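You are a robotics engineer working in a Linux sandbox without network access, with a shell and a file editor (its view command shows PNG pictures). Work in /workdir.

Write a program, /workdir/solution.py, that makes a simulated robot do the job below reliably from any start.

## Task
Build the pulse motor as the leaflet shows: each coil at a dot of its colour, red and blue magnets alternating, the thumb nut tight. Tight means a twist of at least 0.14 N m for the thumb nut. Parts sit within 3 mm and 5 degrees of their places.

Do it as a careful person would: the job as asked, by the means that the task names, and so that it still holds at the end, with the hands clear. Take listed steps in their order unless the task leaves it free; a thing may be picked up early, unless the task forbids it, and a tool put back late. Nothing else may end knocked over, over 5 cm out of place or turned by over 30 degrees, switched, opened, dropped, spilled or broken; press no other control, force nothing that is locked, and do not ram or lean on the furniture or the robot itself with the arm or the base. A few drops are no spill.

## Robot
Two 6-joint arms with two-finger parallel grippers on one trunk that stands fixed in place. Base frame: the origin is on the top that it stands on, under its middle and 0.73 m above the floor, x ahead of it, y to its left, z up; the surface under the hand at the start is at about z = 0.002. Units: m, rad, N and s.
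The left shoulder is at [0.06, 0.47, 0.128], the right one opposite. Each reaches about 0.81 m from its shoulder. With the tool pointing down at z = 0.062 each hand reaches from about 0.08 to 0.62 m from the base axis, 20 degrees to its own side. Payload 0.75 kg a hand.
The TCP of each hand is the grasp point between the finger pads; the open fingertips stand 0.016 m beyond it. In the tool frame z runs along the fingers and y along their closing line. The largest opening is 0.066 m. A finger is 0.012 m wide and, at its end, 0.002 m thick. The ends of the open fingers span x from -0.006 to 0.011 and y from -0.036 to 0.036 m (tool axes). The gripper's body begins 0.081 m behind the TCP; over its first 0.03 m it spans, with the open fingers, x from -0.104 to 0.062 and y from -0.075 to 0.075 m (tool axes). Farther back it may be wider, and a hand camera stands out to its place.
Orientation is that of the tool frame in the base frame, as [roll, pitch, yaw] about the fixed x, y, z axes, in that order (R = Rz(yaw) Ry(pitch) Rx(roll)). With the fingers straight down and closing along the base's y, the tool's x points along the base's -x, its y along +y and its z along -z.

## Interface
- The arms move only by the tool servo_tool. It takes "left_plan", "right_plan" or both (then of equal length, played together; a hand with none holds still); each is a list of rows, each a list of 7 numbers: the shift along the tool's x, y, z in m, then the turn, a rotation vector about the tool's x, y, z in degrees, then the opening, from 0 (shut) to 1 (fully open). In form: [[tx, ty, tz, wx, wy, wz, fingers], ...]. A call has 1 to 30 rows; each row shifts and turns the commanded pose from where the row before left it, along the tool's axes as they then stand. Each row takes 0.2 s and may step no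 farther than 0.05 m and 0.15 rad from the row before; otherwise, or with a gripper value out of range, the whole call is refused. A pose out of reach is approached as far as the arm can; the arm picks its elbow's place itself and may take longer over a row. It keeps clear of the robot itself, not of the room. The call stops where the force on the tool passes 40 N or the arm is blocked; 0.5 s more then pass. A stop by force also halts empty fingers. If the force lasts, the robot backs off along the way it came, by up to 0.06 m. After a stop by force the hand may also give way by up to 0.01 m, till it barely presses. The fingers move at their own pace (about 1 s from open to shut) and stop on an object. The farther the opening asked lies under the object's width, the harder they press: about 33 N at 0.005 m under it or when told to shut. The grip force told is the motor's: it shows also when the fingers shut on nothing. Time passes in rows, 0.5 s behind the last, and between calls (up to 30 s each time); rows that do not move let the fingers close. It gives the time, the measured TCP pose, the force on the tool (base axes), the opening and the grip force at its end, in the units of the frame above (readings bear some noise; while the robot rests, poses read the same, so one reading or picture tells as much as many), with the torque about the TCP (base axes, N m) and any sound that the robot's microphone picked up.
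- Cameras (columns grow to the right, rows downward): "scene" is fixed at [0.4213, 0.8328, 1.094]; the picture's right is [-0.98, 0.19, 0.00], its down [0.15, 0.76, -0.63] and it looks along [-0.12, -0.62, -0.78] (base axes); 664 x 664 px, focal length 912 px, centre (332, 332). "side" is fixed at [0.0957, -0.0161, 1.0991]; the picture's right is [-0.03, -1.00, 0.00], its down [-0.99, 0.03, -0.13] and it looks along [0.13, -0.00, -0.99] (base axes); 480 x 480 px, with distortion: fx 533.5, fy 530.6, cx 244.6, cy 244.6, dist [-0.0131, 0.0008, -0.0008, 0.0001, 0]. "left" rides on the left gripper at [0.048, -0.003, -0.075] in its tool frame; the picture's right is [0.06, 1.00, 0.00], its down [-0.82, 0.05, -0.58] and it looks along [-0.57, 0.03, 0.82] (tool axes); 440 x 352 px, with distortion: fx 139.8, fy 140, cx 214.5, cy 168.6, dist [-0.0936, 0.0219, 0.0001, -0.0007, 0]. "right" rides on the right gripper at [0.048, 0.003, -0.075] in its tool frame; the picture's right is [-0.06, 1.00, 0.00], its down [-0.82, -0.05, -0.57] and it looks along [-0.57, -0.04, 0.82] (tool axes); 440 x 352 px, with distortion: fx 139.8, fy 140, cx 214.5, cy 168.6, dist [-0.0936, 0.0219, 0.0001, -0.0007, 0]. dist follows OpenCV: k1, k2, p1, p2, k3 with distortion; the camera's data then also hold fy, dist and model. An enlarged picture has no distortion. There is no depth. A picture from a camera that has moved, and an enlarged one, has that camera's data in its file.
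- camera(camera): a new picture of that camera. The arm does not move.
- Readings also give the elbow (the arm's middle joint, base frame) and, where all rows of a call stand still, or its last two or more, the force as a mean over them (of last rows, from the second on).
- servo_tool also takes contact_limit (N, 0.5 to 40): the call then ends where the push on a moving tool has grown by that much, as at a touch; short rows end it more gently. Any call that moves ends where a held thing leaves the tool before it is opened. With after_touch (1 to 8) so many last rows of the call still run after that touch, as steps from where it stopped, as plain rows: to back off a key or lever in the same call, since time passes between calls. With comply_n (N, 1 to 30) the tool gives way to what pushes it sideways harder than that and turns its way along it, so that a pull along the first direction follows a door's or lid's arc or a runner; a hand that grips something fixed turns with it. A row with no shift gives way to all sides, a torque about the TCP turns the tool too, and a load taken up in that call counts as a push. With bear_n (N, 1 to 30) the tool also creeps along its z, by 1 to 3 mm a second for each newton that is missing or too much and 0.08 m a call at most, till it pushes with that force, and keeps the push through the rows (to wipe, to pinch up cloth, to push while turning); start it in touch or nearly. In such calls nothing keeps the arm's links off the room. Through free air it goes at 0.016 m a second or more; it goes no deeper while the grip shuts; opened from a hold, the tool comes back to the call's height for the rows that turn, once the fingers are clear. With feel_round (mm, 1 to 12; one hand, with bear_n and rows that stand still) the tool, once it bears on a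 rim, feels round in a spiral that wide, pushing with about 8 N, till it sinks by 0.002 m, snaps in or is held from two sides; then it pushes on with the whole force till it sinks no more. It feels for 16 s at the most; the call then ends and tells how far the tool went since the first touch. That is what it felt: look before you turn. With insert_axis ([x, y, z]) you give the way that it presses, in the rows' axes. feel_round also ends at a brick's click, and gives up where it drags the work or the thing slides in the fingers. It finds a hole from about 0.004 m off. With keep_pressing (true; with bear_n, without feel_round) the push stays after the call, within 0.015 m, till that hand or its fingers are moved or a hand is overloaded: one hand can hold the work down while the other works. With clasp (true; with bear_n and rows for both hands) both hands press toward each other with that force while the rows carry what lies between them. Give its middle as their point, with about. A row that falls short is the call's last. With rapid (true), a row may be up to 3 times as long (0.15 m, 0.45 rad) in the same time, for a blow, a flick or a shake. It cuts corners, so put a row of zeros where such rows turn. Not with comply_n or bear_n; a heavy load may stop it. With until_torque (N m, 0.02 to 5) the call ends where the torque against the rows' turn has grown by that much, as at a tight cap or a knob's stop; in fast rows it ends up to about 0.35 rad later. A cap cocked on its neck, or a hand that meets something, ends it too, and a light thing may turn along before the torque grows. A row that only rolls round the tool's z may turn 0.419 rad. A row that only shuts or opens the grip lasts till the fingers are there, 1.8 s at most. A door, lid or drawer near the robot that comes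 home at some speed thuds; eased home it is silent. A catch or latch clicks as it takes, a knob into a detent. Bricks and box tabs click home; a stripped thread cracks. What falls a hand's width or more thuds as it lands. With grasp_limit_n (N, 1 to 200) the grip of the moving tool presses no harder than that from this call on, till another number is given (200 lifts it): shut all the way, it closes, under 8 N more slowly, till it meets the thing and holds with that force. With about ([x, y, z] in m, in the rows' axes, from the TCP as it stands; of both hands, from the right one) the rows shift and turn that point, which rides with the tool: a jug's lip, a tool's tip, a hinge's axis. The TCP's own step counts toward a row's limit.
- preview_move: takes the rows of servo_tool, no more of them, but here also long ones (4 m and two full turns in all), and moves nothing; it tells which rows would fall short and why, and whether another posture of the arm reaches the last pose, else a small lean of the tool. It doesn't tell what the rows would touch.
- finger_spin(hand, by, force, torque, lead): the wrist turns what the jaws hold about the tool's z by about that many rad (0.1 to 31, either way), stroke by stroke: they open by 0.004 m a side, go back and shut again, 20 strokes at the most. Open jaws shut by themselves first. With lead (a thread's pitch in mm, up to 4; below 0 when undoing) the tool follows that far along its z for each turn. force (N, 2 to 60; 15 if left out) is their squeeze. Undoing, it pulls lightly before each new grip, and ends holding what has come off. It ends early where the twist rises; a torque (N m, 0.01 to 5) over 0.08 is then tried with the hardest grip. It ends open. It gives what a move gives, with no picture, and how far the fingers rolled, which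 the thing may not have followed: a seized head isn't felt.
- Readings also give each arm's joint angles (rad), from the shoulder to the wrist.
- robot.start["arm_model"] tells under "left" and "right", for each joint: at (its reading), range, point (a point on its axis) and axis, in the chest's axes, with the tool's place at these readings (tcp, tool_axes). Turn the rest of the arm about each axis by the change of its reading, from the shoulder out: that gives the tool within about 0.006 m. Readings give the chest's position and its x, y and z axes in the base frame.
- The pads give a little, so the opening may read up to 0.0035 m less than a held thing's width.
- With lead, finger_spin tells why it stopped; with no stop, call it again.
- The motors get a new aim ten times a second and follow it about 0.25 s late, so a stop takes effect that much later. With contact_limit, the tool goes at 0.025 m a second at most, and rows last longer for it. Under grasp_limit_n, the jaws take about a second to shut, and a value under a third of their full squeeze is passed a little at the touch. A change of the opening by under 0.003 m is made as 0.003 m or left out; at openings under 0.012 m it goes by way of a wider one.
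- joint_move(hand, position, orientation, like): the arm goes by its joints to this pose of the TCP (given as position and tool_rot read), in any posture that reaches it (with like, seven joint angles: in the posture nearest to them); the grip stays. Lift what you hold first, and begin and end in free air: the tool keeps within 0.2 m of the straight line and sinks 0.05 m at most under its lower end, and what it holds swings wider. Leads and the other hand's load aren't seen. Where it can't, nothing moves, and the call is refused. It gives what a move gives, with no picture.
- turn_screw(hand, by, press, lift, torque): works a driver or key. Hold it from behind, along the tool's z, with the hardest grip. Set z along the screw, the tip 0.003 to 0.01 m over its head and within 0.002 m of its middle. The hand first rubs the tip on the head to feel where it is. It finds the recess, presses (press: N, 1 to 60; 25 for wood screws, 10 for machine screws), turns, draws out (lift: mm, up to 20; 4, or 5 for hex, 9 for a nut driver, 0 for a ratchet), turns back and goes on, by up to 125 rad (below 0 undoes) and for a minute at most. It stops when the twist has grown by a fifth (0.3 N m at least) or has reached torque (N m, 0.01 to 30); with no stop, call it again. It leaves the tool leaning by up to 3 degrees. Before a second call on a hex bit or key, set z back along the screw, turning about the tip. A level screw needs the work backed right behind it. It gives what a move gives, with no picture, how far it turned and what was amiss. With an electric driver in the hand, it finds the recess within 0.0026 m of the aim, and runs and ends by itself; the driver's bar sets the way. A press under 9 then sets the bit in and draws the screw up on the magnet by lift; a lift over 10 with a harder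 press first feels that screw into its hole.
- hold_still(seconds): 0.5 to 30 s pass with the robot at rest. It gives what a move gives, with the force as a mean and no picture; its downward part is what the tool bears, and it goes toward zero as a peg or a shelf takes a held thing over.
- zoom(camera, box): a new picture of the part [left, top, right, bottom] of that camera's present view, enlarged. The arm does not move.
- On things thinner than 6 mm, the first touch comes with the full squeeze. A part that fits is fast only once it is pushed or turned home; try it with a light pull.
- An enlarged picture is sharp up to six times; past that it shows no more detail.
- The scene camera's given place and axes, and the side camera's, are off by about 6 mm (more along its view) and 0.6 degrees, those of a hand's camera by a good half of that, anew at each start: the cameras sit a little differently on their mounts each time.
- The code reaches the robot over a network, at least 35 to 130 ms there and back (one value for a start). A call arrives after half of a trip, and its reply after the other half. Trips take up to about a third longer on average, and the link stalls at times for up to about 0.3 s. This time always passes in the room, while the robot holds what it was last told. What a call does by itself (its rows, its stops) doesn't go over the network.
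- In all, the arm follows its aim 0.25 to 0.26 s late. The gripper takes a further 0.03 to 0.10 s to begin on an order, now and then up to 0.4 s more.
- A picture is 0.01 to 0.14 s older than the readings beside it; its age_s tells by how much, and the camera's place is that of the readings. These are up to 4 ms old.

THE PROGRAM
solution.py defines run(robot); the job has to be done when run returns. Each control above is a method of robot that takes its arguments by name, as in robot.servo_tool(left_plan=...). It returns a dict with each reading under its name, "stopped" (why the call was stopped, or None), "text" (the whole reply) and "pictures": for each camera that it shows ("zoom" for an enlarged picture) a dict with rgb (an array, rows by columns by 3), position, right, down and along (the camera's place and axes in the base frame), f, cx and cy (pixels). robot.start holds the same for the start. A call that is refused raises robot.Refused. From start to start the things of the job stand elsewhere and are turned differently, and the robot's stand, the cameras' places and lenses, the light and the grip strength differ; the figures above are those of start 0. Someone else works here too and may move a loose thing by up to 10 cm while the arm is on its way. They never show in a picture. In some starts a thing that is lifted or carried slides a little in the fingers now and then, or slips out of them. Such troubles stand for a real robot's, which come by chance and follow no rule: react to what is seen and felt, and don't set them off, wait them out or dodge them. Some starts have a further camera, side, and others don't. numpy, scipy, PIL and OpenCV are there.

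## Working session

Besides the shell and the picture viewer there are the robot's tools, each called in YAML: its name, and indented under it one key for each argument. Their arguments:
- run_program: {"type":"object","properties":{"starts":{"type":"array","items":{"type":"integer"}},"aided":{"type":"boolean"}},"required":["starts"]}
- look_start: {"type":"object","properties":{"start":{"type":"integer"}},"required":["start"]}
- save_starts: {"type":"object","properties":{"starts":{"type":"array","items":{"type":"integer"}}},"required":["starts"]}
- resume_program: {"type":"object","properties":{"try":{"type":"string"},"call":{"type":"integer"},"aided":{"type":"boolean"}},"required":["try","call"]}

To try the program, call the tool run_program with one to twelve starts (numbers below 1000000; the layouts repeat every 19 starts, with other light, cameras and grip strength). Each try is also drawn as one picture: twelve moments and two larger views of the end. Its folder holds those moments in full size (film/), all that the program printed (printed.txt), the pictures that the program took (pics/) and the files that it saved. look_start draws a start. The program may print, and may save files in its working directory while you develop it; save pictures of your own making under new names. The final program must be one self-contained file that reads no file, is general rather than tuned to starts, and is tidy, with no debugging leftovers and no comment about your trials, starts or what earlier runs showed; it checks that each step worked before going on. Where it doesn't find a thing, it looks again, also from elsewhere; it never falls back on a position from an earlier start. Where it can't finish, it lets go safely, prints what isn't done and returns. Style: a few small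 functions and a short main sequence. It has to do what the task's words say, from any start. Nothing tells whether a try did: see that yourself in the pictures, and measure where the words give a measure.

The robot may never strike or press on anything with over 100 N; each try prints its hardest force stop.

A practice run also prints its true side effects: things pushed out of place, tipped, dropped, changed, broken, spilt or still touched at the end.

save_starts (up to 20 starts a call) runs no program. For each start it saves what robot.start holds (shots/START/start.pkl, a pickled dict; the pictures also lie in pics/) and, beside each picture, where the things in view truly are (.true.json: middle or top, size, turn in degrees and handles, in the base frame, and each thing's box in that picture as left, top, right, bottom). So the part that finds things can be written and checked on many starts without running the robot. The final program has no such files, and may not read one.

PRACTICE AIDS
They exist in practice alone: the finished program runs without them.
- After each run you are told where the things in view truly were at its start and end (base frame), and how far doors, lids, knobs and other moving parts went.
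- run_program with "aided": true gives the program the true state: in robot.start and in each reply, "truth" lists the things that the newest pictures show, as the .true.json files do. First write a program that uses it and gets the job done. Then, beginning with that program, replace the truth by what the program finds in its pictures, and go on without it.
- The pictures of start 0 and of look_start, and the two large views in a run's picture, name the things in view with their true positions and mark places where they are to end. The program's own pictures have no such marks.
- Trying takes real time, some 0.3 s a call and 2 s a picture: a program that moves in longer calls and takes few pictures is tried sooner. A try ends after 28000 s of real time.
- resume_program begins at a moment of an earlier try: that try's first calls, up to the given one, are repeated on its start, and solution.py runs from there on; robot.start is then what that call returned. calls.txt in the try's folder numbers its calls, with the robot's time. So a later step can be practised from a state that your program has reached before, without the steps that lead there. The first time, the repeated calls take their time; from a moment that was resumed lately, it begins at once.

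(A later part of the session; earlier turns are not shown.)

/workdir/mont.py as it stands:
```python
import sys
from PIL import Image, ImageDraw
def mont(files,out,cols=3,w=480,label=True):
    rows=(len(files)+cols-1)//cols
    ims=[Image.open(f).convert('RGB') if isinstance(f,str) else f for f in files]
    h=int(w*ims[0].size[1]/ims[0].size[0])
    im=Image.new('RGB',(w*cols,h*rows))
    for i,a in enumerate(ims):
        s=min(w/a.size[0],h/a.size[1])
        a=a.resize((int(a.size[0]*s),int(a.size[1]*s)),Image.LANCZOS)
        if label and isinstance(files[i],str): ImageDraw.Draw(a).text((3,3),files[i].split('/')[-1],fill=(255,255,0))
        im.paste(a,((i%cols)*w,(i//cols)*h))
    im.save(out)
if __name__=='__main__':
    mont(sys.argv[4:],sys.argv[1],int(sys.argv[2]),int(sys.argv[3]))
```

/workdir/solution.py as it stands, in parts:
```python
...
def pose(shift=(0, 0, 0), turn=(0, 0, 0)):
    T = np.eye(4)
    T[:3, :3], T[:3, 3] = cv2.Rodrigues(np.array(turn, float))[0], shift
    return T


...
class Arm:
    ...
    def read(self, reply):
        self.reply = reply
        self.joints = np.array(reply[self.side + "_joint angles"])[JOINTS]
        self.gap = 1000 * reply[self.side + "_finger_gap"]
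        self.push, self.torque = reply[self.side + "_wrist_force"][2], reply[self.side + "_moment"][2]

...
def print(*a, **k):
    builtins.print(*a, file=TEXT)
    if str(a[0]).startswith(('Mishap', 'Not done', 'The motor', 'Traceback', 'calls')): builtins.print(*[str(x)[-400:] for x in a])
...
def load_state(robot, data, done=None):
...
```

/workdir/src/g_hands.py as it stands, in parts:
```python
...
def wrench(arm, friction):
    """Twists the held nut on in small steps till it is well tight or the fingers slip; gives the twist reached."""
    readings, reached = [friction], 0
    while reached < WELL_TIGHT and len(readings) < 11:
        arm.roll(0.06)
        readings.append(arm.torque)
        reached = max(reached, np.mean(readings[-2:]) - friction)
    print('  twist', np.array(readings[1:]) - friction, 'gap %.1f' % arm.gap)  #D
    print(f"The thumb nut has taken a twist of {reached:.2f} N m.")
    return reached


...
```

run_program:
  starts: [35,37,48,49,50,51,52,53,55,43]

```text
start 35: the program ran to its end; ended at 924 s after 552 calls; force stops 0; side effects: none; picture: runs/027_start35/film.png
truly, at the start (base frame, m): stator base middle [0.369, -0.024, 0.047], turned -93.0 degrees; yellow stator coil middle [0.233, 0.134, 0.013], turned -4.0 degrees; green stator coil middle [0.271, 0.229, 0.013], turned 156.0 degrees; white stator coil middle [0.465, 0.138, 0.013], turned -76.0 degrees; yellow stator coil middle [0.364, 0.281, 0.013], turned -141.0 degrees; green stator coil middle [0.156, 0.163, 0.011], turned 158.0 degrees; white stator coil middle [0.334, 0.181, 0.013], turned 154.0 degrees; brass spacer middle [0.141, 0.04, 0.013], turned -169.0 degrees; magnet rotor middle [0.406, -0.242, 0.016], turned -2.0 degrees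; red magnet plug middle [0.246, -0.074, 0.014], turned 66.0 degrees; blue magnet plug middle [0.177, -0.037, 0.012], turned 133.0 degrees; red magnet plug middle [0.303, -0.163, 0.014], turned 179.0 degrees; blue magnet plug middle [0.255, -0.196, 0.014], turned 54.0 degrees; thrust collar middle [0.578, 0.251, 0.005], turned 152.0 degrees; thumb nut middle [0.455, 0.201, 0.011], turned 151.0 degrees; terminal nut middle [0.335, 0.38, 0.011], turned -90.0 degrees
truly, at the end (base frame, m): stator base middle [0.369, -0.024, 0.047], turned -93.0 degrees; yellow stator coil middle [0.374, -0.072, 0.029], turned -48.0 degrees; green stator coil middle [0.336, 0.002, 0.029], turned -157.0 degrees; white stator coil middle [0.334, -0.046, 0.029], turned -79.0 degrees; yellow stator coil middle [0.379, 0.024, 0.029], turned 66.0 degrees; green stator coil middle [0.417, -0.05, 0.029], turned -165.0 degrees; white stator coil middle [0.419, -0.002, 0.029], turned -92.0 degrees; brass spacer middle [0.376, -0.025, 0.031], turned 94.0 degrees; magnet rotor middle [0.377, -0.024, 0.058], turned -63.0 degrees; red magnet plug middle [0.399, -0.067, 0.059], turned 43.0 degrees; blue magnet plug middle [0.419, -0.002, 0.059], turned 108.0 degrees; red magnet plug middle [0.355, 0.019, 0.059], turned 152.0 degrees; blue magnet plug middle [0.335, -0.046, 0.059], turned 51.0 degrees; thrust collar middle [0.377, -0.025, 0.077], turned -172.0 degrees; thumb nut middle [0.377, -0.025, 0.091], turned -96.0 degrees; bleed resistor middle [0.363, 0.448, 0.013], turned -95.0 degrees
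Mishap: the right arm stopped: stopped in row 7 (right hand): the held thing left the tool; the commanded pose is now the measured one.
The motor is built.
calls 552 pics 167 sim t 923.5 real 1689 in calls 1174

start 37: the program ran to its end; ended at 801 s after 496 calls; force stops 0; side effects: none; picture: runs/027_start37/film.png
truly, at the start (base frame, m): stator base middle [0.344, 0.004, 0.047], turned 178.0 degrees; yellow stator coil middle [0.131, 0.107, 0.011], turned -88.0 degrees; green stator coil middle [0.24, 0.18, 0.013], turned -139.0 degrees; white stator coil middle [0.396, 0.143, 0.013], turned 9.0 degrees; yellow stator coil middle [0.361, 0.224, 0.013], turned -68.0 degrees; green stator coil middle [0.097, 0.19, 0.011], turned -3.0 degrees; white stator coil middle [0.305, 0.157, 0.013], turned -112.0 degrees; brass spacer middle [0.174, 0.053, 0.013], turned -5.0 degrees; magnet rotor middle [0.3, -0.216, 0.016], turned -62.0 degrees; red magnet plug middle [0.218, 0.072, 0.014], turned 30.0 degrees; blue magnet plug middle [0.311, -0.337, 0.014], turned 35.0 degrees; red magnet plug middle [0.185, -0.183, 0.012], turned 15.0 degrees; blue magnet plug middle [0.199, -0.045, 0.013], turned 33.0 degrees; thrust collar middle [0.477, -0.05, 0.007], turned -111.0 degrees; thumb nut middle [0.466, 0.183, 0.011], turned -56.0 degrees; terminal nut middle [0.335, 0.38, 0.011], turned -90.0 degrees
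truly, at the end (base frame, m): stator base middle [0.344, 0.005, 0.047], turned 178.0 degrees; yellow stator coil middle [0.295, 0.0, 0.029], turned -131.0 degrees; green stator coil middle [0.369, 0.038, 0.029], turned -82.0 degrees; white stator coil middle [0.366, -0.045, 0.029], turned -133.0 degrees; yellow stator coil middle [0.391, -0.004, 0.029], turned -22.0 degrees; green stator coil middle [0.318, -0.043, 0.029], turned 75.0 degrees; white stator coil middle [0.321, 0.04, 0.029], turned 116.0 degrees; brass spacer middle [0.343, -0.002, 0.031], turned 23.0 degrees; magnet rotor middle [0.343, -0.002, 0.058], turned -137.0 degrees; red magnet plug middle [0.376, -0.036, 0.059], turned 23.0 degrees; blue magnet plug middle [0.309, -0.035, 0.059], turned -11.0 degrees; red magnet plug middle [0.31, 0.033, 0.059], turned 6.0 degrees; blue magnet plug middle [0.378, 0.031, 0.059], turned 145.0 degrees; thrust collar middle [0.343, -0.002, 0.077], turned -77.0 degrees; thumb nut middle [0.343, -0.003, 0.091], turned 143.0 degrees; bleed resistor middle [0.363, 0.448, 0.013], turned -95.0 degrees
The motor is built.
calls 496 pics 148 sim t 801.0 real 1352 in calls 951

start 48: the program ran to its end; ended at 891 s after 547 calls; force stops 0; side effects: none; picture: runs/027_start48/film.png
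truly, at the start (base frame, m): stator base middle [0.354, 0.008, 0.047], turned -91.0 degrees; yellow stator coil middle [0.21, 0.138, 0.013], turned -25.0 degrees; green stator coil middle [0.335, 0.215, 0.013], turned -40.0 degrees; white stator coil middle [0.392, 0.134, 0.013], turned -61.0 degrees; yellow stator coil middle [0.397, 0.215, 0.013], turned 3.0 degrees; green stator coil middle [0.252, 0.212, 0.013], turned 124.0 degrees; white stator coil middle [0.205, 0.027, 0.013], turned -101.0 degrees; brass spacer middle [0.468, 0.021, 0.015], turned 165.0 degrees; magnet rotor middle [0.372, -0.195, 0.016], turned 169.0 degrees; red magnet plug middle [0.229, -0.258, 0.014], turned 159.0 degrees; blue magnet plug middle [0.105, -0.278, 0.012], turned -53.0 degrees; red magnet plug middle [0.3, -0.305, 0.014], turned 0.0 degrees; blue magnet plug middle [0.238, -0.149, 0.014], turned -166.0 degrees; thrust collar middle [0.412, 0.263, 0.007], turned -102.0 degrees; thumb nut middle [0.489, 0.224, 0.011], turned -104.0 degrees; leaflet middle [0.619, 0.01, 0.133], turned -90.0 degrees
truly, at the end (base frame, m): stator base middle [0.354, 0.007, 0.047], turned -91.0 degrees; yellow stator coil middle [0.361, -0.04, 0.029], turned -24.0 degrees; green stator coil middle [0.32, 0.032, 0.029], turned -161.0 degrees; white stator coil middle [0.403, 0.031, 0.029], turned -11.0 degrees; yellow stator coil middle [0.362, 0.056, 0.029], turned 69.0 degrees; green stator coil middle [0.402, -0.017, 0.029], turned -179.0 degrees; white stator coil middle [0.32, -0.016, 0.029], turned -50.0 degrees; brass spacer middle [0.361, 0.007, 0.031], turned 157.0 degrees; magnet rotor middle [0.361, 0.007, 0.058], turned -107.0 degrees; red magnet plug middle [0.407, -0.007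, 0.059], turned 121.0 degrees; blue magnet plug middle [0.375, 0.054, 0.059], turned 27.0 degrees; red magnet plug middle [0.315, 0.022, 0.059], turned 82.0 degrees; blue magnet plug middle [0.347, -0.038, 0.059], turned -102.0 degrees; thrust collar middle [0.361, 0.008, 0.077], turned 21.0 degrees; thumb nut middle [0.362, 0.007, 0.091], turned -23.0 degrees; voltmeter middle [0.303, 0.448, 0.014], turned -86.0 degrees
Mishap: the yellow coil slid in the fingers.
Mishap: the blue magnet does not slide on.
The motor is built.
calls 547 pics 154 sim t 891.2 real 1573 in calls 1126

start 49: the program ran to its end; ended at 1015 s after 597 calls; force stops 0; side effects: none; picture: runs/027_start49/film.png
truly, at the start (base frame, m): stator base middle [0.322, -0.126, 0.047], turned -3.0 degrees; yellow stator coil middle [0.182, 0.056, 0.013], turned -64.0 degrees; green stator coil middle [0.252, 0.183, 0.013], turned 61.0 degrees; white stator coil middle [0.388, 0.035, 0.013], turned -88.0 degrees; yellow stator coil middle [0.432, 0.114, 0.013], turned 92.0 degrees; green stator coil middle [0.116, 0.025, 0.011], turned 97.0 degrees; white stator coil middle [0.249, 0.101, 0.013], turned 19.0 degrees; brass spacer middle [0.399, 0.181, 0.015], turned 4.0 degrees; magnet rotor middle [0.279, -0.408, 0.016], turned 148.0 degrees; red magnet plug middle [0.115, -0.243, 0.012], turned -49.0 degrees; blue magnet plug middle [0.223, -0.241, 0.014], turned 89.0 degrees; red magnet plug middle [0.125, -0.068, 0.012], turned 109.0 degrees; blue magnet plug middle [0.075, -0.176, 0.012], turned -66.0 degrees; thrust collar middle [0.202, 0.284, 0.007], turned 123.0 degrees; thumb nut middle [0.346, 0.206, 0.011], turned 75.0 degrees; leaflet middle [0.579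, -0.059, 0.133], turned -90.0 degrees
truly, at the end (base frame, m): stator base middle [0.321, -0.125, 0.047], turned -4.0 degrees; yellow stator coil middle [0.37, -0.12, 0.029], turned -107.0 degrees; green stator coil middle [0.295, -0.157, 0.029], turned 48.0 degrees; white stator coil middle [0.343, -0.16, 0.029], turned -137.0 degrees; yellow stator coil middle [0.274, -0.114, 0.029], turned 58.0 degrees; green stator coil middle [0.348, -0.077, 0.029], turned 95.0 degrees; white stator coil middle [0.3, -0.075, 0.029], turned -64.0 degrees; brass spacer middle [0.322, -0.117, 0.031], turned -52.0 degrees; magnet rotor middle [0.322, -0.117, 0.058], turned -172.0 degrees; red magnet plug middle [0.328, -0.164, 0.059], turned -77.0 degrees; blue magnet plug middle [0.369, -0.11, 0.059], turned 78.0 degrees; red magnet plug middle [0.315, -0.069, 0.059], turned 84.0 degrees; blue magnet plug middle [0.274, -0.123, 0.059], turned -100.0 degrees; thrust collar middle [0.322, -0.117, 0.077], turned -97.0 degrees; thumb nut middle [0.322, -0.117, 0.091], turned -159.0 degrees; fuse cartridge middle [0.37, 0.398, 0.018], turned -90.0 degrees
Mishap: the left arm stopped: stopped in row 5 (left hand): the held thing left the tool; the commanded pose is now the measured one.
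Mishap: the green coil is not where it was.
The motor is built.
calls 597 pics 175 sim t 1015.3 real 1817 in calls 1286

start 50: the program ran to its end; ended at 848 s after 523 calls; force stops 0; side effects: none; picture: runs/027_start50/film.png
truly, at the start (base frame, m): stator base middle [0.333, 0.003, 0.047], turned -89.0 degrees; yellow stator coil middle [0.154, 0.133, 0.011], turned 10.0 degrees; green stator coil middle [0.242, 0.185, 0.013], turned -13.0 degrees; white stator coil middle [0.449, 0.136, 0.013], turned 6.0 degrees; yellow stator coil middle [0.308, 0.237, 0.013], turned 46.0 degrees; green stator coil middle [0.174, 0.222, 0.011], turned -35.0 degrees; white stator coil middle [0.365, 0.167, 0.013], turned 108.0 degrees; brass spacer middle [0.183, 0.291, 0.013], turned 135.0 degrees; magnet rotor middle [0.402, -0.203, 0.016], turned -64.0 degrees; red magnet plug middle [0.468, 0.035, 0.014], turned 31.0 degrees; blue magnet plug middle [0.248, -0.311, 0.014], turned 1.0 degrees; red magnet plug middle [0.201, -0.332, 0.013], turned -17.0 degrees; blue magnet plug middle [0.228, -0.256, 0.014], turned 168.0 degrees; thrust collar middle [0.238, 0.284, 0.007], turned -180.0 degrees; thumb nut middle [0.452, 0.345, 0.011], turned -70.0 degrees; terminal nut middle [0.335, 0.38, 0.011], turned -90.0 degrees
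truly, at the end (base frame, m): stator base middle [0.333, 0.003, 0.047], turned -89.0 degrees; yellow stator coil middle [0.341, -0.045, 0.029], turned 40.0 degrees; green stator coil middle [0.382, -0.02, 0.029], turned -93.0 degrees; white stator coil middle [0.299, -0.022, 0.029], turned 24.0 degrees; yellow stator coil middle [0.34, 0.05, 0.029], turned -75.0 degrees; green stator coil middle [0.299, 0.026, 0.029], turned -144.0 degrees; white stator coil middle [0.381, 0.027, 0.029], turned 147.0 degrees; brass spacer middle [0.34, 0.003, 0.031], turned -135.0 degrees; magnet rotor middle [0.34, 0.003, 0.058], turned -143.0 degrees; red magnet plug middle [0.369, -0.035, 0.059], turned 30.0 degrees; blue magnet plug middle [0.301, -0.026, 0.059], turned 30.0 degrees; red magnet plug middle [0.31, 0.041, 0.059], turned -101.0 degrees; blue magnet plug middle [0.378, 0.032, 0.059], turned 116.0 degrees; thrust collar middle [0.34, 0.003, 0.077], turned -104.0 degrees; thumb nut middle [0.34, 0.003, 0.091], turned -60.0 degrees; voltmeter middle [0.303, 0.448, 0.014], turned -86.0 degrees
The motor is built.
calls 523 pics 160 sim t 847.5 real 1566 in calls 1101

start 51: the program ran to its end; ended at 632 s after 359 calls; force stops 0; side effects: none; picture: runs/027_start51/film.png
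truly, at the start (base frame, m): stator base middle [0.316, -0.034, 0.047], turned -86.0 degrees; yellow stator coil middle [0.215, 0.109, 0.013], turned -103.0 degrees; green stator coil middle [0.335, 0.212, 0.013], turned -48.0 degrees; white stator coil middle [0.481, -0.001, 0.013], turned -95.0 degrees; yellow stator coil middle [0.464, 0.109, 0.013], turned 69.0 degrees; green stator coil middle [0.243, 0.257, 0.013], turned 72.0 degrees; white stator coil middle [0.293, 0.146, 0.013], turned 121.0 degrees; brass spacer middle [0.229, 0.164, 0.015], turned -106.0 degrees; magnet rotor middle [0.406, -0.237, 0.016], turned 47.0 degrees; red magnet plug middle [0.199, -0.161, 0.013], turned -67.0 degrees; blue magnet plug middle [0.157, 0.092, 0.012], turned -25.0 degrees; red magnet plug middle [0.448, -0.055, 0.014], turned -124.0 degrees; blue magnet plug middle [0.153, -0.012, 0.012], turned 39.0 degrees; thrust collar middle [0.059, 0.1, 0.005], turned 44.0 degrees; thumb nut middle [0.483, 0.31, 0.011], turned 164.0 degrees; leaflet middle [0.619, 0.01, 0.133], turned -90.0 degrees
truly, at the end (base frame, m): stator base middle [0.316, -0.034, 0.047], turned -86.0 degrees; yellow stator coil middle [0.327, -0.082, 0.029], turned -118.0 degrees; green stator coil middle [0.335, 0.212, 0.013], turned -48.0 degrees; white stator coil middle [0.481, -0.001, 0.013], turned -95.0 degrees; yellow stator coil middle [0.464, 0.109, 0.013], turned 69.0 degrees; green stator coil middle [0.367, -0.055, 0.029], turned -83.0 degrees; white stator coil middle [0.293, 0.146, 0.013], turned 121.0 degrees; brass spacer middle [0.323, -0.034, 0.031], turned -110.0 degrees; magnet rotor middle [0.223, -0.134, 0.016], turned 82.0 degrees; red magnet plug middle [0.198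, -0.161, 0.013], turned -67.0 degrees; blue magnet plug middle [0.157, 0.092, 0.012], turned -25.0 degrees; red magnet plug middle [0.448, -0.055, 0.014], turned -124.0 degrees; blue magnet plug middle [0.153, -0.012, 0.012], turned 39.0 degrees; thrust collar middle [0.059, 0.1, 0.005], turned 44.0 degrees; thumb nut middle [0.483, 0.31, 0.011], turned 164.0 degrees; voltmeter middle [0.303, 0.448, 0.014], turned -86.0 degrees
Mishap: the white coil does not slide on.
Mishap: the white coil does not show in the hand.
Mishap: the white coil does not show in the hand.
Mishap: the white coil slid in the fingers.
Mishap: the white coil does not slide on.
Mishap: the white coil does not slide on.
Mishap: the fingers have caught something besides the white coil.
Mishap: the white coil has not stayed where it was put.
Not done: white coil, yellow coil, green coil, white coil, rotor, red magnet, red magnet, blue magnet, blue magnet, collar, thumb nut.
calls 359 pics 120 sim t 631.8 real 1183 in calls 658

start 52: the program ran to its end; ended at 868 s after 523 calls; force stops 0; side effects: none; picture: runs/027_start52/film.png
truly, at the start (base frame, m): stator base middle [0.297, -0.04, 0.047], turned -90.0 degrees; yellow stator coil middle [0.136, 0.103, 0.011], turned 122.0 degrees; green stator coil middle [0.193, 0.166, 0.013], turned 159.0 degrees; white stator coil middle [0.342, 0.086, 0.013], turned 6.0 degrees; yellow stator coil middle [0.404, 0.104, 0.013], turned 52.0 degrees; green stator coil middle [0.179, 0.226, 0.013], turned -83.0 degrees; white stator coil middle [0.262, 0.083, 0.013], turned 153.0 degrees; brass spacer middle [0.142, 0.02, 0.013], turned 164.0 degrees; magnet rotor middle [0.367, -0.263, 0.016], turned 21.0 degrees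; red magnet plug middle [0.326, 0.154, 0.014], turned 28.0 degrees; blue magnet plug middle [0.235, -0.174, 0.014], turned 148.0 degrees; red magnet plug middle [0.197, -0.389, 0.014], turned 170.0 degrees; blue magnet plug middle [0.198, -0.248, 0.014], turned 48.0 degrees; thrust collar middle [0.11, 0.163, 0.005], turned -140.0 degrees; thumb nut middle [0.388, 0.266, 0.011], turned -179.0 degrees; leaflet middle [0.569, -0.04, 0.133], turned -90.0 degrees
truly, at the end (base frame, m): stator base middle [0.29, -0.029, 0.047], turned -100.0 degrees; yellow stator coil middle [0.29, -0.077, 0.029], turned 91.0 degrees; green stator coil middle [0.335, -0.061, 0.029], turned -141.0 degrees; white stator coil middle [0.253, -0.046, 0.029], turned -35.0 degrees; yellow stator coil middle [0.307, 0.017, 0.029], turned -89.0 degrees; green stator coil middle [0.261, 0.0, 0.029], turned -43.0 degrees; white stator coil middle [0.343, -0.014, 0.029], turned -106.0 degrees; brass spacer middle [0.298, -0.03, 0.031], turned 129.0 degrees; magnet rotor middle [0.298, -0.03, 0.058], turned 25.0 degrees; red magnet plug middle [0.342, -0.01, 0.059], turned 153.0 degrees; blue magnet plug middle [0.278, 0.014, 0.059], turned 143.0 degrees; red magnet plug middle [0.254, -0.049, 0.059], turned 106.0 degrees; blue magnet plug middle [0.317, -0.073, 0.059], turned 33.0 degrees; thrust collar middle [0.298, -0.031, 0.077], turned -95.0 degrees; thumb nut middle [0.298, -0.03, 0.091], turned -77.0 degrees; fuse cartridge middle [0.37, 0.398, 0.018], turned -90.0 degrees
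The motor is built.
calls 523 pics 159 sim t 868.3 real 1560 in calls 1109

start 53: the program ran to its end; ended at 695 s after 307 calls; force stops 0; side effects: none; picture: runs/027_start53/film.png
truly, at the start (base frame, m): stator base middle [0.288, 0.004, 0.047], turned -87.0 degrees; yellow stator coil middle [0.112, 0.064, 0.011], turned -78.0 degrees; green stator coil middle [0.351, 0.169, 0.013], turned -19.0 degrees; white stator coil middle [0.421, -0.004, 0.013], turned -43.0 degrees; yellow stator coil middle [0.424, 0.112, 0.013], turned -88.0 degrees; green stator coil middle [0.27, 0.203, 0.013], turned -162.0 degrees; white stator coil middle [0.253, 0.142, 0.013], turned 157.0 degrees; brass spacer middle [0.139, -0.108, 0.013], turned -41.0 degrees; magnet rotor middle [0.314, -0.244, 0.016], turned 0.0 degrees; red magnet plug middle [0.205, -0.335, 0.014], turned -59.0 degrees; blue magnet plug middle [0.23, -0.123, 0.014], turned 25.0 degrees; red magnet plug middle [0.099, -0.248, 0.012], turned 55.0 degrees; blue magnet plug middle [0.32, -0.376, 0.014], turned -104.0 degrees; thrust collar middle [0.336, 0.234, 0.007], turned 98.0 degrees; thumb nut middle [0.362, 0.29, 0.011], turned 11.0 degrees; bleed resistor middle [0.313, 0.448, 0.013], turned -95.0 degrees
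truly, at the end (base frame, m): stator base middle [0.288, 0.004, 0.047], turned -87.0 degrees; yellow stator coil middle [0.112, 0.064, 0.011], turned -78.0 degrees; green stator coil middle [0.351, 0.169, 0.013], turned -19.0 degrees; white stator coil middle [0.421, -0.004, 0.013], turned -43.0 degrees; yellow stator coil middle [0.424, 0.112, 0.013], turned -88.0 degrees; green stator coil middle [0.27, 0.203, 0.013], turned -162.0 degrees; white stator coil middle [0.253, 0.142, 0.013], turned 157.0 degrees; brass spacer middle [0.139, -0.108, 0.013], turned -41.0 degrees; magnet rotor middle [0.314, -0.244, 0.016], turned 0.0 degrees; red magnet plug middle [0.205, -0.335, 0.014], turned -59.0 degrees; blue magnet plug middle [0.23, -0.123, 0.014], turned 25.0 degrees; red magnet plug middle [0.099, -0.248, 0.012], turned 55.0 degrees; blue magnet plug middle [0.32, -0.376, 0.014], turned -104.0 degrees; thrust collar middle [0.336, 0.234, 0.007], turned 98.0 degrees; thumb nut middle [0.362, 0.29, 0.011], turned 11.0 degrees; fuse cartridge middle [0.37, 0.448, 0.018], turned -90.0 degrees
Mishap: the views of the base do not agree.
Mishap: the views of the base do not agree.
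Mishap: the views of the base do not agree.
Mishap: the views of the base do not agree.
Mishap: the views of the base do not agree.
Mishap: the views of the base do not agree.
Mishap: the views of the base do not agree.
Mishap: the views of the base do not agree.
Not done: spacer, yellow coil, green coil, white coil, yellow coil, green coil, white coil, rotor, red magnet, red magnet, blue magnet, blue magnet, collar, thumb nut.
calls 307 pics 128 sim t 695.1 real 1016 in calls 644

start 55: the program ran to its end; ended at 963 s after 596 calls; force stops 0; side effects: none; picture: runs/027_start55/film.png
truly, at the start (base frame, m): stator base middle [0.34, -0.056, 0.047], turned 0.0 degrees; yellow stator coil middle [0.174, 0.058, 0.011], turned -140.0 degrees; green stator coil middle [0.319, 0.216, 0.013], turned 147.0 degrees; white stator coil middle [0.298, 0.078, 0.013], turned 48.0 degrees; yellow stator coil middle [0.37, 0.124, 0.013], turned 40.0 degrees; green stator coil middle [0.3, 0.149, 0.013], turned 176.0 degrees; white stator coil middle [0.205, 0.174, 0.013], turned 166.0 degrees; brass spacer middle [0.418, 0.068, 0.015], turned -72.0 degrees; magnet rotor middle [0.36, -0.245, 0.016], turned 152.0 degrees; red magnet plug middle [0.123, -0.034, 0.012], turned 146.0 degrees; blue magnet plug middle [0.23, -0.076, 0.014], turned -34.0 degrees; red magnet plug middle [0.174, -0.052, 0.012], turned -87.0 degrees; blue magnet plug middle [0.153, -0.229, 0.012], turned 132.0 degrees; thrust collar middle [0.373, 0.19, 0.007], turned 134.0 degrees; thumb nut middle [0.346, 0.329, 0.01], turned 80.0 degrees; leaflet middle [0.625, -0.03, 0.133], turned -90.0 degrees
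truly, at the end (base frame, m): stator base middle [0.339, -0.056, 0.047], turned 0.0 degrees; yellow stator coil middle [0.387, -0.049, 0.029], turned 179.0 degrees; green stator coil middle [0.315, -0.09, 0.029], turned 120.0 degrees; white stator coil middle [0.315, -0.007, 0.029], turned -71.0 degrees; yellow stator coil middle [0.291, -0.048, 0.029], turned 88.0 degrees; green stator coil middle [0.364, -0.007, 0.029], turned -52.0 degrees; white stator coil middle [0.363, -0.09, 0.029], turned -142.0 degrees; brass spacer middle [0.339, -0.049, 0.031], turned -61.0 degrees; magnet rotor middle [0.339, -0.049, 0.058], turned -180.0 degrees; red magnet plug middle [0.339, -0.097, 0.059], turned -145.0 degrees; blue magnet plug middle [0.291, -0.049, 0.059], turned -34.0 degrees; red magnet plug middle [0.338, -0.001, 0.059], turned -104.0 degrees; blue magnet plug middle [0.387, -0.048, 0.059], turned 100.0 degrees; thrust collar middle [0.339, -0.049, 0.077], turned 104.0 degrees; thumb nut middle [0.339, -0.048, 0.091], turned -153.0 degrees; voltmeter middle [0.303, 0.448, 0.014], turned -86.0 degrees
Mishap: the green coil slid in the fingers.
Mishap: the right arm stopped: stopped in row 3 (right hand): the held thing left the tool; the commanded pose is now the measured one.
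Mishap: the thumb nut is not where it was.
The motor is built.
calls 596 pics 181 sim t 962.5 real 1713 in calls 1234

start 43: the program ran to its end; ended at 867 s after 526 calls; force stops 0; side effects: none; picture: runs/027_start43/film.png
truly, at the start (base frame, m): stator base middle [0.347, 0.01, 0.047], turned -90.0 degrees; yellow stator coil middle [0.201, 0.196, 0.013], turned 76.0 degrees; green stator coil middle [0.339, 0.199, 0.013], turned -44.0 degrees; white stator coil middle [0.415, 0.148, 0.013], turned 8.0 degrees; yellow stator coil middle [0.4, 0.26, 0.013], turned 84.0 degrees; green stator coil middle [0.189, 0.123, 0.011], turned -98.0 degrees; white stator coil middle [0.276, 0.141, 0.013], turned -123.0 degrees; brass spacer middle [0.119, 0.264, 0.013], turned 154.0 degrees; magnet rotor middle [0.365, -0.237, 0.016], turned -78.0 degrees; red magnet plug middle [0.217, 0.027, 0.014], turned -101.0 degrees; blue magnet plug middle [0.223, -0.069, 0.014], turned 18.0 degrees; red magnet plug middle [0.253, -0.248, 0.014], turned -159.0 degrees; blue magnet plug middle [0.328, -0.37, 0.014], turned 134.0 degrees; thrust collar middle [0.359, 0.138, 0.007], turned -120.0 degrees; thumb nut middle [0.465, 0.259, 0.011], turned 61.0 degrees; leaflet middle [0.616, 0.011, 0.133], turned -89.0 degrees
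truly, at the end (base frame, m): stator base middle [0.348, 0.009, 0.047], turned -90.0 degrees; yellow stator coil middle [0.356, -0.039, 0.029], turned 76.0 degrees; green stator coil middle [0.314, 0.032, 0.029], turned -85.0 degrees; white stator coil middle [0.314, -0.016, 0.029], turned 27.0 degrees; yellow stator coil middle [0.355, 0.057, 0.029], turned -47.0 degrees; green stator coil middle [0.397, -0.015, 0.029], turned -177.0 degrees; white stator coil middle [0.397, 0.033, 0.029], turned -62.0 degrees; brass spacer middle [0.355, 0.009, 0.031], turned 174.0 degrees; magnet rotor middle [0.355, 0.009, 0.058], turned -111.0 degrees; red magnet plug middle [0.4, -0.008, 0.059], turned 156.0 degrees; blue magnet plug middle [0.373, 0.054, 0.059], turned 127.0 degrees; red magnet plug middle [0.311, 0.027, 0.059], turned -90.0 degrees; blue magnet plug middle [0.338, -0.035, 0.059], turned 61.0 degrees; thrust collar middle [0.355, 0.009, 0.077], turned 10.0 degrees; thumb nut middle [0.355, 0.009, 0.091], turned 36.0 degrees; bleed resistor middle [0.363, 0.448, 0.013], turned -95.0 degrees
Mishap: the green coil is not where it was.
The motor is built.
calls 526 pics 156 sim t 867.3 real 1567 in calls 1131
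```

```bash
cd /workdir; for d in runs/027_*; do echo $d $(grep -A1 "  twist" $d/log.txt | tr '\n' ' ' | sed 's/The thumb nut has taken a//g') $(grep "  nut" $d/log.txt | tail -1 | sed 's/.*gap//'); done; head -75 runs/027_start51/log.txt | cut -c1-150; head -42 runs/027_start53/log.txt; cat sh.py
```

```text
runs/027_start35 twist [0.25 0.22] gap 23.5 twist of 0.24 N m. 23.3 21.1 in tool [0.77 0. 5.99] call 542
runs/027_start37 twist [0.22 0.24] gap 23.8 twist of 0.23 N m. 23.8 21.0 in tool [ 0.73 -0.94 6.79] call 486
runs/027_start43 twist [0.23 0.19 0.49] gap 24.2 twist of 0.34 N m. 24.2 32.8 in tool [-0.12 0.7 9.3 ] call 516
runs/027_start48 twist [0.22 0.2 0.43] gap 24.5 twist of 0.32 N m. 24.7 24.6 in tool [ 1.56 0.9 10.07] call 537
runs/027_start49 twist [0.13 0.18 0.29] gap 25.1 twist of 0.24 N m. 26.0 21.1 in tool [-1.11 0.68 12.21] call 586
runs/027_start50 twist [0.28 0.3 ] gap 25.9 twist of 0.29 N m. 25.9 33.0 in tool [-1.11 -0.16 15.51] call 514
runs/027_start51
runs/027_start52 twist [0.19 0.21 0.48] gap 24.3 twist of 0.34 N m. 24.3 31.2 in tool [ 0.17 -0.61 9.59] call 512
runs/027_start53
runs/027_start55 twist [0.24 0.2 0.45] gap 24.4 twist of 0.33 N m. 24.4 33.0 in tool [-0.13 -0.66 8.82] call 585
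   [pic 1 base q 0.90 c 1.00]
   [pic 2 base q 0.83 c 1.00]
   [pic 3 base q 0.92 c 1.00]
   [pic 4 base q 0.87 c 1.00]
   [pic 5 base q 0.86 c 1.00]
   [pic 6 base q 0.89 c 1.00]
   [pic 7 base q 0.83 c 1.00]
   [pic 8 base q 0.89 c 1.00]
   [pic 9 base q 0.84 c 1.00]
   [pic 10 base q 0.85 c 0.96]
   [pic 11 base q 0.83 c 1.00]
   [pic 12 base q 0.85 c 1.00]
   [pic 13 base q 0.88 c 1.00]
   [pic 14 base q 0.83 c 1.00]
   [pic 15 base q 0.82 c 1.00]
misfit 0.7697002627740427
   [pic 16 leaflet q 1.00 c 1.00]
   [pic 17 leaflet q 0.99 c 1.00]
   [pic 19 spacer q 0.39 c 0.29]
   [pic 20 spacer q 0.45 c 0.13]
   [pic 21 spacer q 0.35 c 0.44]
   [pic 22 white coil q 0.94 c 0.82]
   [pic 23 white coil q 0.29 c 0.65]
  found white coil [485.26  -0.99  13.24] q 0.94 tilt 0 low 2.2 room 30.3 True True
   [pic 24 red magnet q 0.56 c 0.32]
   [pic 25 collar q 0.50 c 0.00]
   [pic 26 collar q 0.37 c 0.00]
   [pic 27 collar q 0.48 c 0.05]
   [pic 29 red magnet q 0.91 c 1.00]
  found red magnet [451.5  -55.37  12.65] q 0.91 tilt 0 low 1.1 room 46.4 True True
   [pic 31 red magnet q 0.84 c 1.00]
  found red magnet [ 205.21 -159.03   12.18] q 0.84 tilt 0 low 0.7 room 97.4 True True
   [pic 32 blue magnet q 0.88 c 0.67]
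  found blue magnet [158.52  -9.99  10.55] q 0.88 tilt 0 low -0.9 room 74.5 True True
   [pic 34 spacer q 0.43 c 0.18]
   [pic 38 white coil q 0.76 c 0.73]
  found white coil [ 409.3  -238.23    4.36] q 0.76 tilt 0 low -6.6 room 91.3 True True
   [pic 45 spacer q 0.81 c 1.00]
   [pic 46 spacer q 0.83 c 0.00]
  found spacer [ 66.83 101.97  43.49] q 0.81 tilt 0 low 30.7 room 66.9 False True
   [pic 47 blue magnet q 0.92 c 0.73]
  found blue magnet [162.1   94.49  10.59] q 0.92 tilt 0 low -0.9 room 94.5 True True
   [pic 48 collar q 0.99 c 1.00]
  found collar [ 64.74 102.97   3.4 ] q 0.99 tilt 0 low -1.4 room 66.6 True True
   [pic 50 spacer q 0.98 c 0.69]
  found spacer [234.59 165.82  14.42] q 0.98 tilt 0 low 1.7 room 91.7 True True
   [pic 51 yellow coil q 1.00 c 1.00]
  found yellow coil [220.67 110.62  14.11] q 1.00 tilt 0 low 3.1 room 47.9 True True
   [pic 53 yellow coil q 0.92 c 1.00]
  found yellow coil [469.52 108.63  13.46] q 0.92 tilt 0 low 2.5 room 44.5 True True
   [pic 55 thumb nut q 0.30 c 0.38]
   [pic 57 thumb nut q 0.85 c 1.00]
  found thumb nut [490.36 308.36  10.99] q 0.85 tilt 0 low 2.2 room 77.1 True True
   [pic 59 green coil q 0.83 c 0.96]
  found green coil [340.84 211.66  13.55] q 0.83 tilt 0 low 2.6 room 106.7 True True
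   [pic 61 green coil q 1.00 c 1.00]
  found green coil [249.24 258.73  12.5 ] q 1.00 tilt 0 low 1.5 room 85.1 True True
  found red magnet [577.92  -3.41  21.89] q 0.56 tilt 12 low 8.6 room -46.2 False False
FOUND leaflet [529.97 658.99   2.84] [ 0. -0. -0.]
FOUND leaflet [526.29  11.1    3.89] [ 0. -1. -0.]
FOUND base [328.25 -32.73   2.48] [  0.   0. -86.]
STATE s0 115 304.4
spacer cost 1.7 left lean 11 None call 115
   [pic 67 spacer q 0.98 c 0.79]
  seen [-0.2   0.52  0.13  0.11 -0.05  0.  ] [234.39 166.34   1.8 ]
  at [0.74 0.68 0.68]
   [pic 68 spacer q 0.96 c 1.00]
  load [-1.31 -0.08 -0.96  0.14 -0.36 -0.01] 16.7
   [pic 69 base q 0.86 c 1.00]
  host [ 0.16  0.37  0.44  0.11 -0.05 -0.02] [328.62 -32.86   2.93]
   [pic 70 base q 0.88 c 1.00]
  again [-0.07  0.11 -0.32 -0.07 -0.05  0.13] [ 0.12  0.09 -0.32]
   [pic 71 spacer q 0.98 c 1.00]
  load [ 0.12  0.01 -0.11 -0.05  0.07  0.01] 16.7
   sink [-0.74  0.33 68.73] [-4.6, 8.4, -1.1]
   [pic 1 base q 0.83 c 1.00]
   [pic 2 base q 0.84 c 1.00]
   [pic 3 base q 0.90 c 1.00]
   [pic 4 base q 0.88 c 1.00]
   [pic 5 base q 0.89 c 1.00]
   [pic 6 base q 0.88 c 1.00]
   [pic 7 base q 0.84 c 1.00]
   [pic 8 base q 0.86 c 1.00]
   [pic 9 base q 0.13 c 0.00]
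   [pic 10 base q 0.18 c 0.14]
   [pic 11 base q 0.26 c 0.12]
   [pic 12 base q 0.16 c 0.00]
   [pic 13 base q 0.22 c 0.00]
   [pic 14 base q 0.22 c 0.25]
   [pic 15 base q 0.14 c 0.00]
Mishap: the views of the base do not agree.
   at call 35
STATE t36 36 75.4
   [pic 17 base q 0.88 c 1.00]
   [pic 18 base q 0.85 c 1.00]
   [pic 19 base q 0.86 c 0.87]
   [pic 20 base q 0.85 c 1.00]
   [pic 21 base q 0.89 c 1.00]
   [pic 22 base q 0.89 c 1.00]
   [pic 23 base q 0.87 c 1.00]
   [pic 24 base q 0.84 c 1.00]
   [pic 25 base q 0.13 c 0.00]
   [pic 26 base q 0.18 c 0.14]
   [pic 27 base q 0.26 c 0.12]
   [pic 28 base q 0.18 c 0.00]
   [pic 29 base q 0.22 c 0.00]
   [pic 30 base q 0.19 c 0.25]
   [pic 31 base q 0.16 c 0.00]
Mishap: the views of the base do not agree.
   at call 73
STATE t74 74 162.9
   [pic 33 base q 0.87 c 1.00]
   [pic 34 base q 0.87 c 1.00]
   [pic 35 base q 0.87 c 1.00]
   [pic 36 base q 0.84 c 1.00]
   [pic 37 base q 0.90 c 1.00]
   [pic 38 base q 0.90 c 1.00]
# sh.py run:pic[:fit],... -> v/a.png
from dev import *
ims=[]
for a in sys.argv[1:]:
    run,ids=a.split(':'); L=log(run+'/..' if False else run) if False else pickle.load(open(f'runs/{run}/log.pkl','rb'))
    for x in ids.split(','):
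        i,*k=map(int,x.split('.')); e=L[i]; f=[e['fits'][k[0]]] if k else sorted(e['fits'],key=lambda f:-f[3])[:1]
        ims.append(draw(V(e),[(Shape(**x[0]),x[2]) for x in f],1,f'{run} {x} '+' '.join('%s %.2f'%(x[0]['name'],x[3]) for x in f)))
mont(ims,'v/a.png',min(4,len(ims)),440)
```

```bash
cd /workdir && cat dev.py; python3 sh.py 027_start53:8,9,10,12 027_start51:37,38,39,45 && python3 - <<'EOF'
from solution import *
import builtins
for f in ('t36','t74'):
    b = load_state(None, open(f'runs/027_start53/{f}.pkl','rb').read())
    builtins.print(b.motor[0].pose[:3,3], [np.degrees(a.offsets) for a in b.arms])
EOF
```

```text
import pickle,sys,glob,io,itertools,time
for _f in sorted(glob.glob('/workdir/src/*.py')): exec(compile(open(_f).read(),_f,'exec'))
from PIL import Image,ImageDraw
from mont import mont
View.note=lambda v,s,g,T,q:setattr(v,'q',q)
np.set_printoptions(precision=2,suppress=True,linewidth=200)
def V(e):
    rgb=np.array(Image.open(io.BytesIO(e['png'])));v=View(dict(e,rgb=rgb),e['camera'],e['screens']);v.rgb=rgb;return v
def log(run): return pickle.load(open(f'/workdir/runs/{run}/log.pkl','rb'))
def draw(v,items,k=2,text=''):
    rgb=v.rgb.copy();rgb[cv2.morphologyEx(v.open,cv2.MORPH_GRADIENT,np.ones((2,2)))>0]=(0,255,0)
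    im=Image.fromarray(rgb).resize((v.rgb.shape[1]*k,v.rgb.shape[0]*k),Image.BICUBIC);d=ImageDraw.Draw(im)
    for (sh,T),col in zip(items,itertools.cycle([(255,0,255),(0,255,255),(255,255,0),(0,255,0)])):
        for u in (outline(v,sh,T)[1]+.5)*k-.5: d.ellipse([u[0]-1,u[1]-1,u[0]+1,u[1]+1],fill=col)
    d.text((8,8),text,fill=(255,0,0),font_size=14*k);return im
def show(L,ids,out='v/a.png',cols=4,w=440,n=1):
    ims=[]
    for i in ids:
        e=L[i];f=sorted(e['fits'],key=lambda f:-f[3])[:n]
        ims.append(draw(V(e),[(Shape(**x[0]),x[2]) for x in f],2,f'{i} '+' '.join('%s %.2f'%(x[0]['name'],x[3]) for x in f)))
    mont(ims,out,min(cols,len(ims)),w)
if __name__=='__main__': show(log(sys.argv[1]),[int(x) for x in sys.argv[2:]])
[296.31   0.79   2.18] [array([0., 0., 0., 0., 0., 0.]), array([ 0.56,  0.27,  0.14, -2.72,  0.43,  1.56])]
[299.72  -1.32   1.89] [array([0., 0., 0., 0., 0., 0.]), array([ 0.08,  0.1 ,  0.35, -2.72,  0.33,  1.53])]
```

View /workdir/v/a.png

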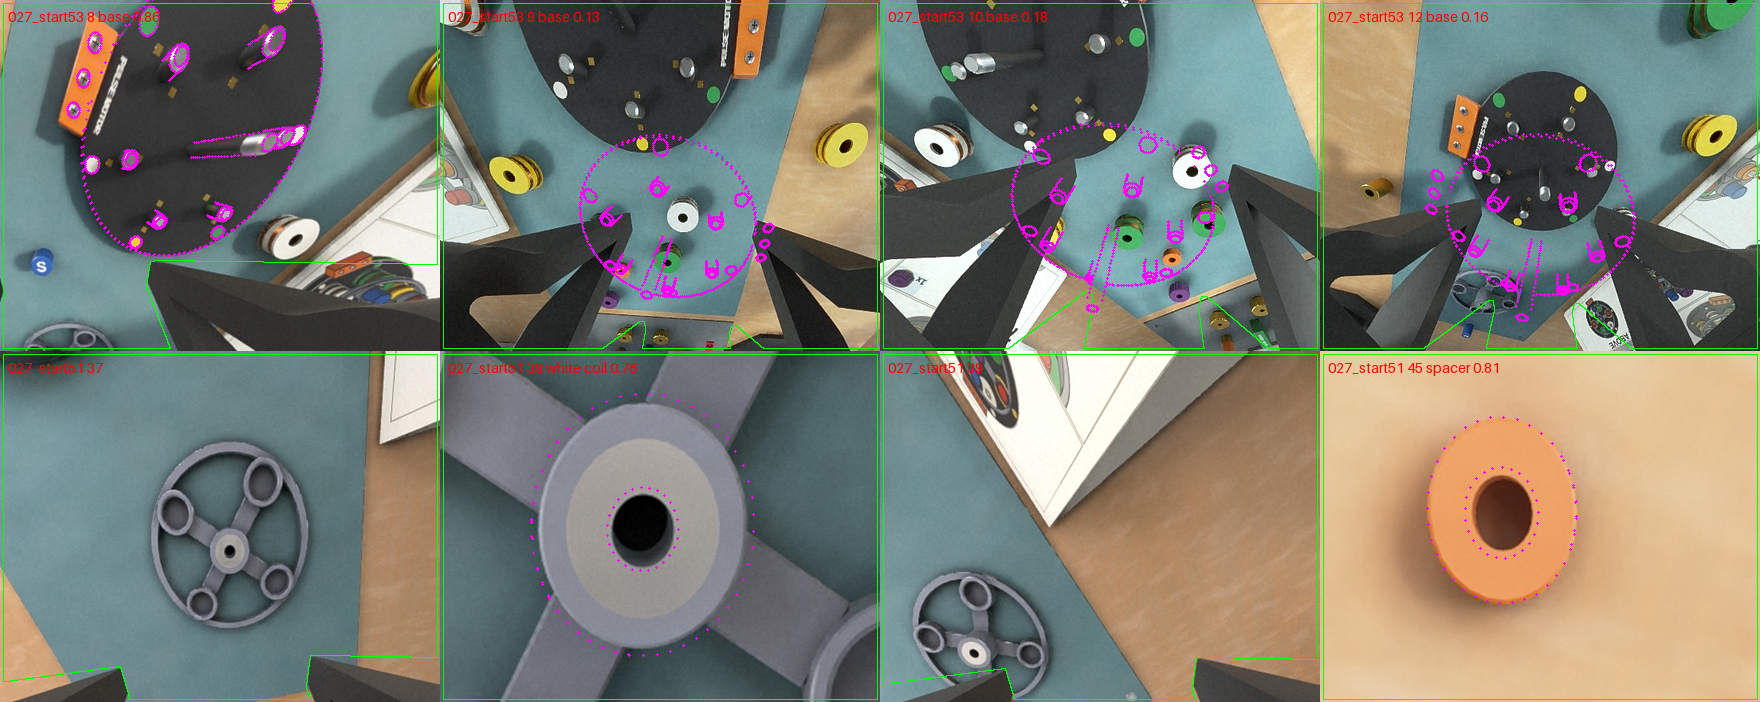

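save_starts:
  starts: [53,2001,2002,2003,2004,2005,2006,2007,2008,2009,2010,2011,2012,2013,2014,2015,2016,2017,2018,2019]

```text
shots/53: start.pkl, pics/000_scene.true.json, pics/000_right.true.json, pics/000_left.true.json, pics/000_side.true.json
shots/2001: start.pkl, pics/000_scene.true.json, pics/000_right.true.json, pics/000_left.true.json, pics/000_side.true.json
shots/2002: start.pkl, pics/000_scene.true.json, pics/000_right.true.json, pics/000_left.true.json, pics/000_side.true.json
shots/2003: start.pkl, pics/000_scene.true.json, pics/000_right.true.json, pics/000_left.true.json, pics/000_side.true.json
shots/2004: start.pkl, pics/000_scene.true.json, pics/000_right.true.json, pics/000_left.true.json, pics/000_side.true.json
shots/2005: start.pkl, pics/000_scene.true.json, pics/000_right.true.json, pics/000_left.true.json, pics/000_side.true.json
shots/2006: start.pkl, pics/000_scene.true.json, pics/000_right.true.json, pics/000_left.true.json, pics/000_side.true.json
shots/2007: start.pkl, pics/000_scene.true.json, pics/000_right.true.json, pics/000_left.true.json, pics/000_side.true.json
shots/2008: start.pkl, pics/000_scene.true.json, pics/000_right.true.json, pics/000_left.true.json, pics/000_side.true.json
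shots/2009: start.pkl, pics/000_scene.true.json, pics/000_right.true.json, pics/000_left.true.json, pics/000_side.true.json
shots/2010: start.pkl, pics/000_scene.true.json, pics/000_right.true.json, pics/000_left.true.json, pics/000_side.true.json
shots/2011: start.pkl, pics/000_scene.true.json, pics/000_right.true.json, pics/000_left.true.json, pics/000_side.true.json
shots/2012: start.pkl, pics/000_scene.true.json, pics/000_right.true.json, pics/000_left.true.json, pics/000_side.true.json
shots/2013: start.pkl, pics/000_scene.true.json, pics/000_right.true.json, pics/000_left.true.json, pics/000_side.true.json
shots/2014: start.pkl, pics/000_scene.true.json, pics/000_right.true.json, pics/000_left.true.json, pics/000_side.true.json
shots/2015: start.pkl, pics/000_scene.true.json, pics/000_right.true.json, pics/000_left.true.json, pics/000_side.true.json
shots/2016: start.pkl, pics/000_scene.true.json, pics/000_right.true.json, pics/000_left.true.json, pics/000_side.true.json
shots/2017: start.pkl, pics/000_scene.true.json, pics/000_right.true.json, pics/000_left.true.json, pics/000_side.true.json
shots/2018: start.pkl, pics/000_scene.true.json, pics/000_right.true.json, pics/000_left.true.json, pics/000_side.true.json
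shots/2019: start.pkl, pics/000_scene.true.json, pics/000_right.true.json, pics/000_left.true.json, pics/000_side.true.json
```

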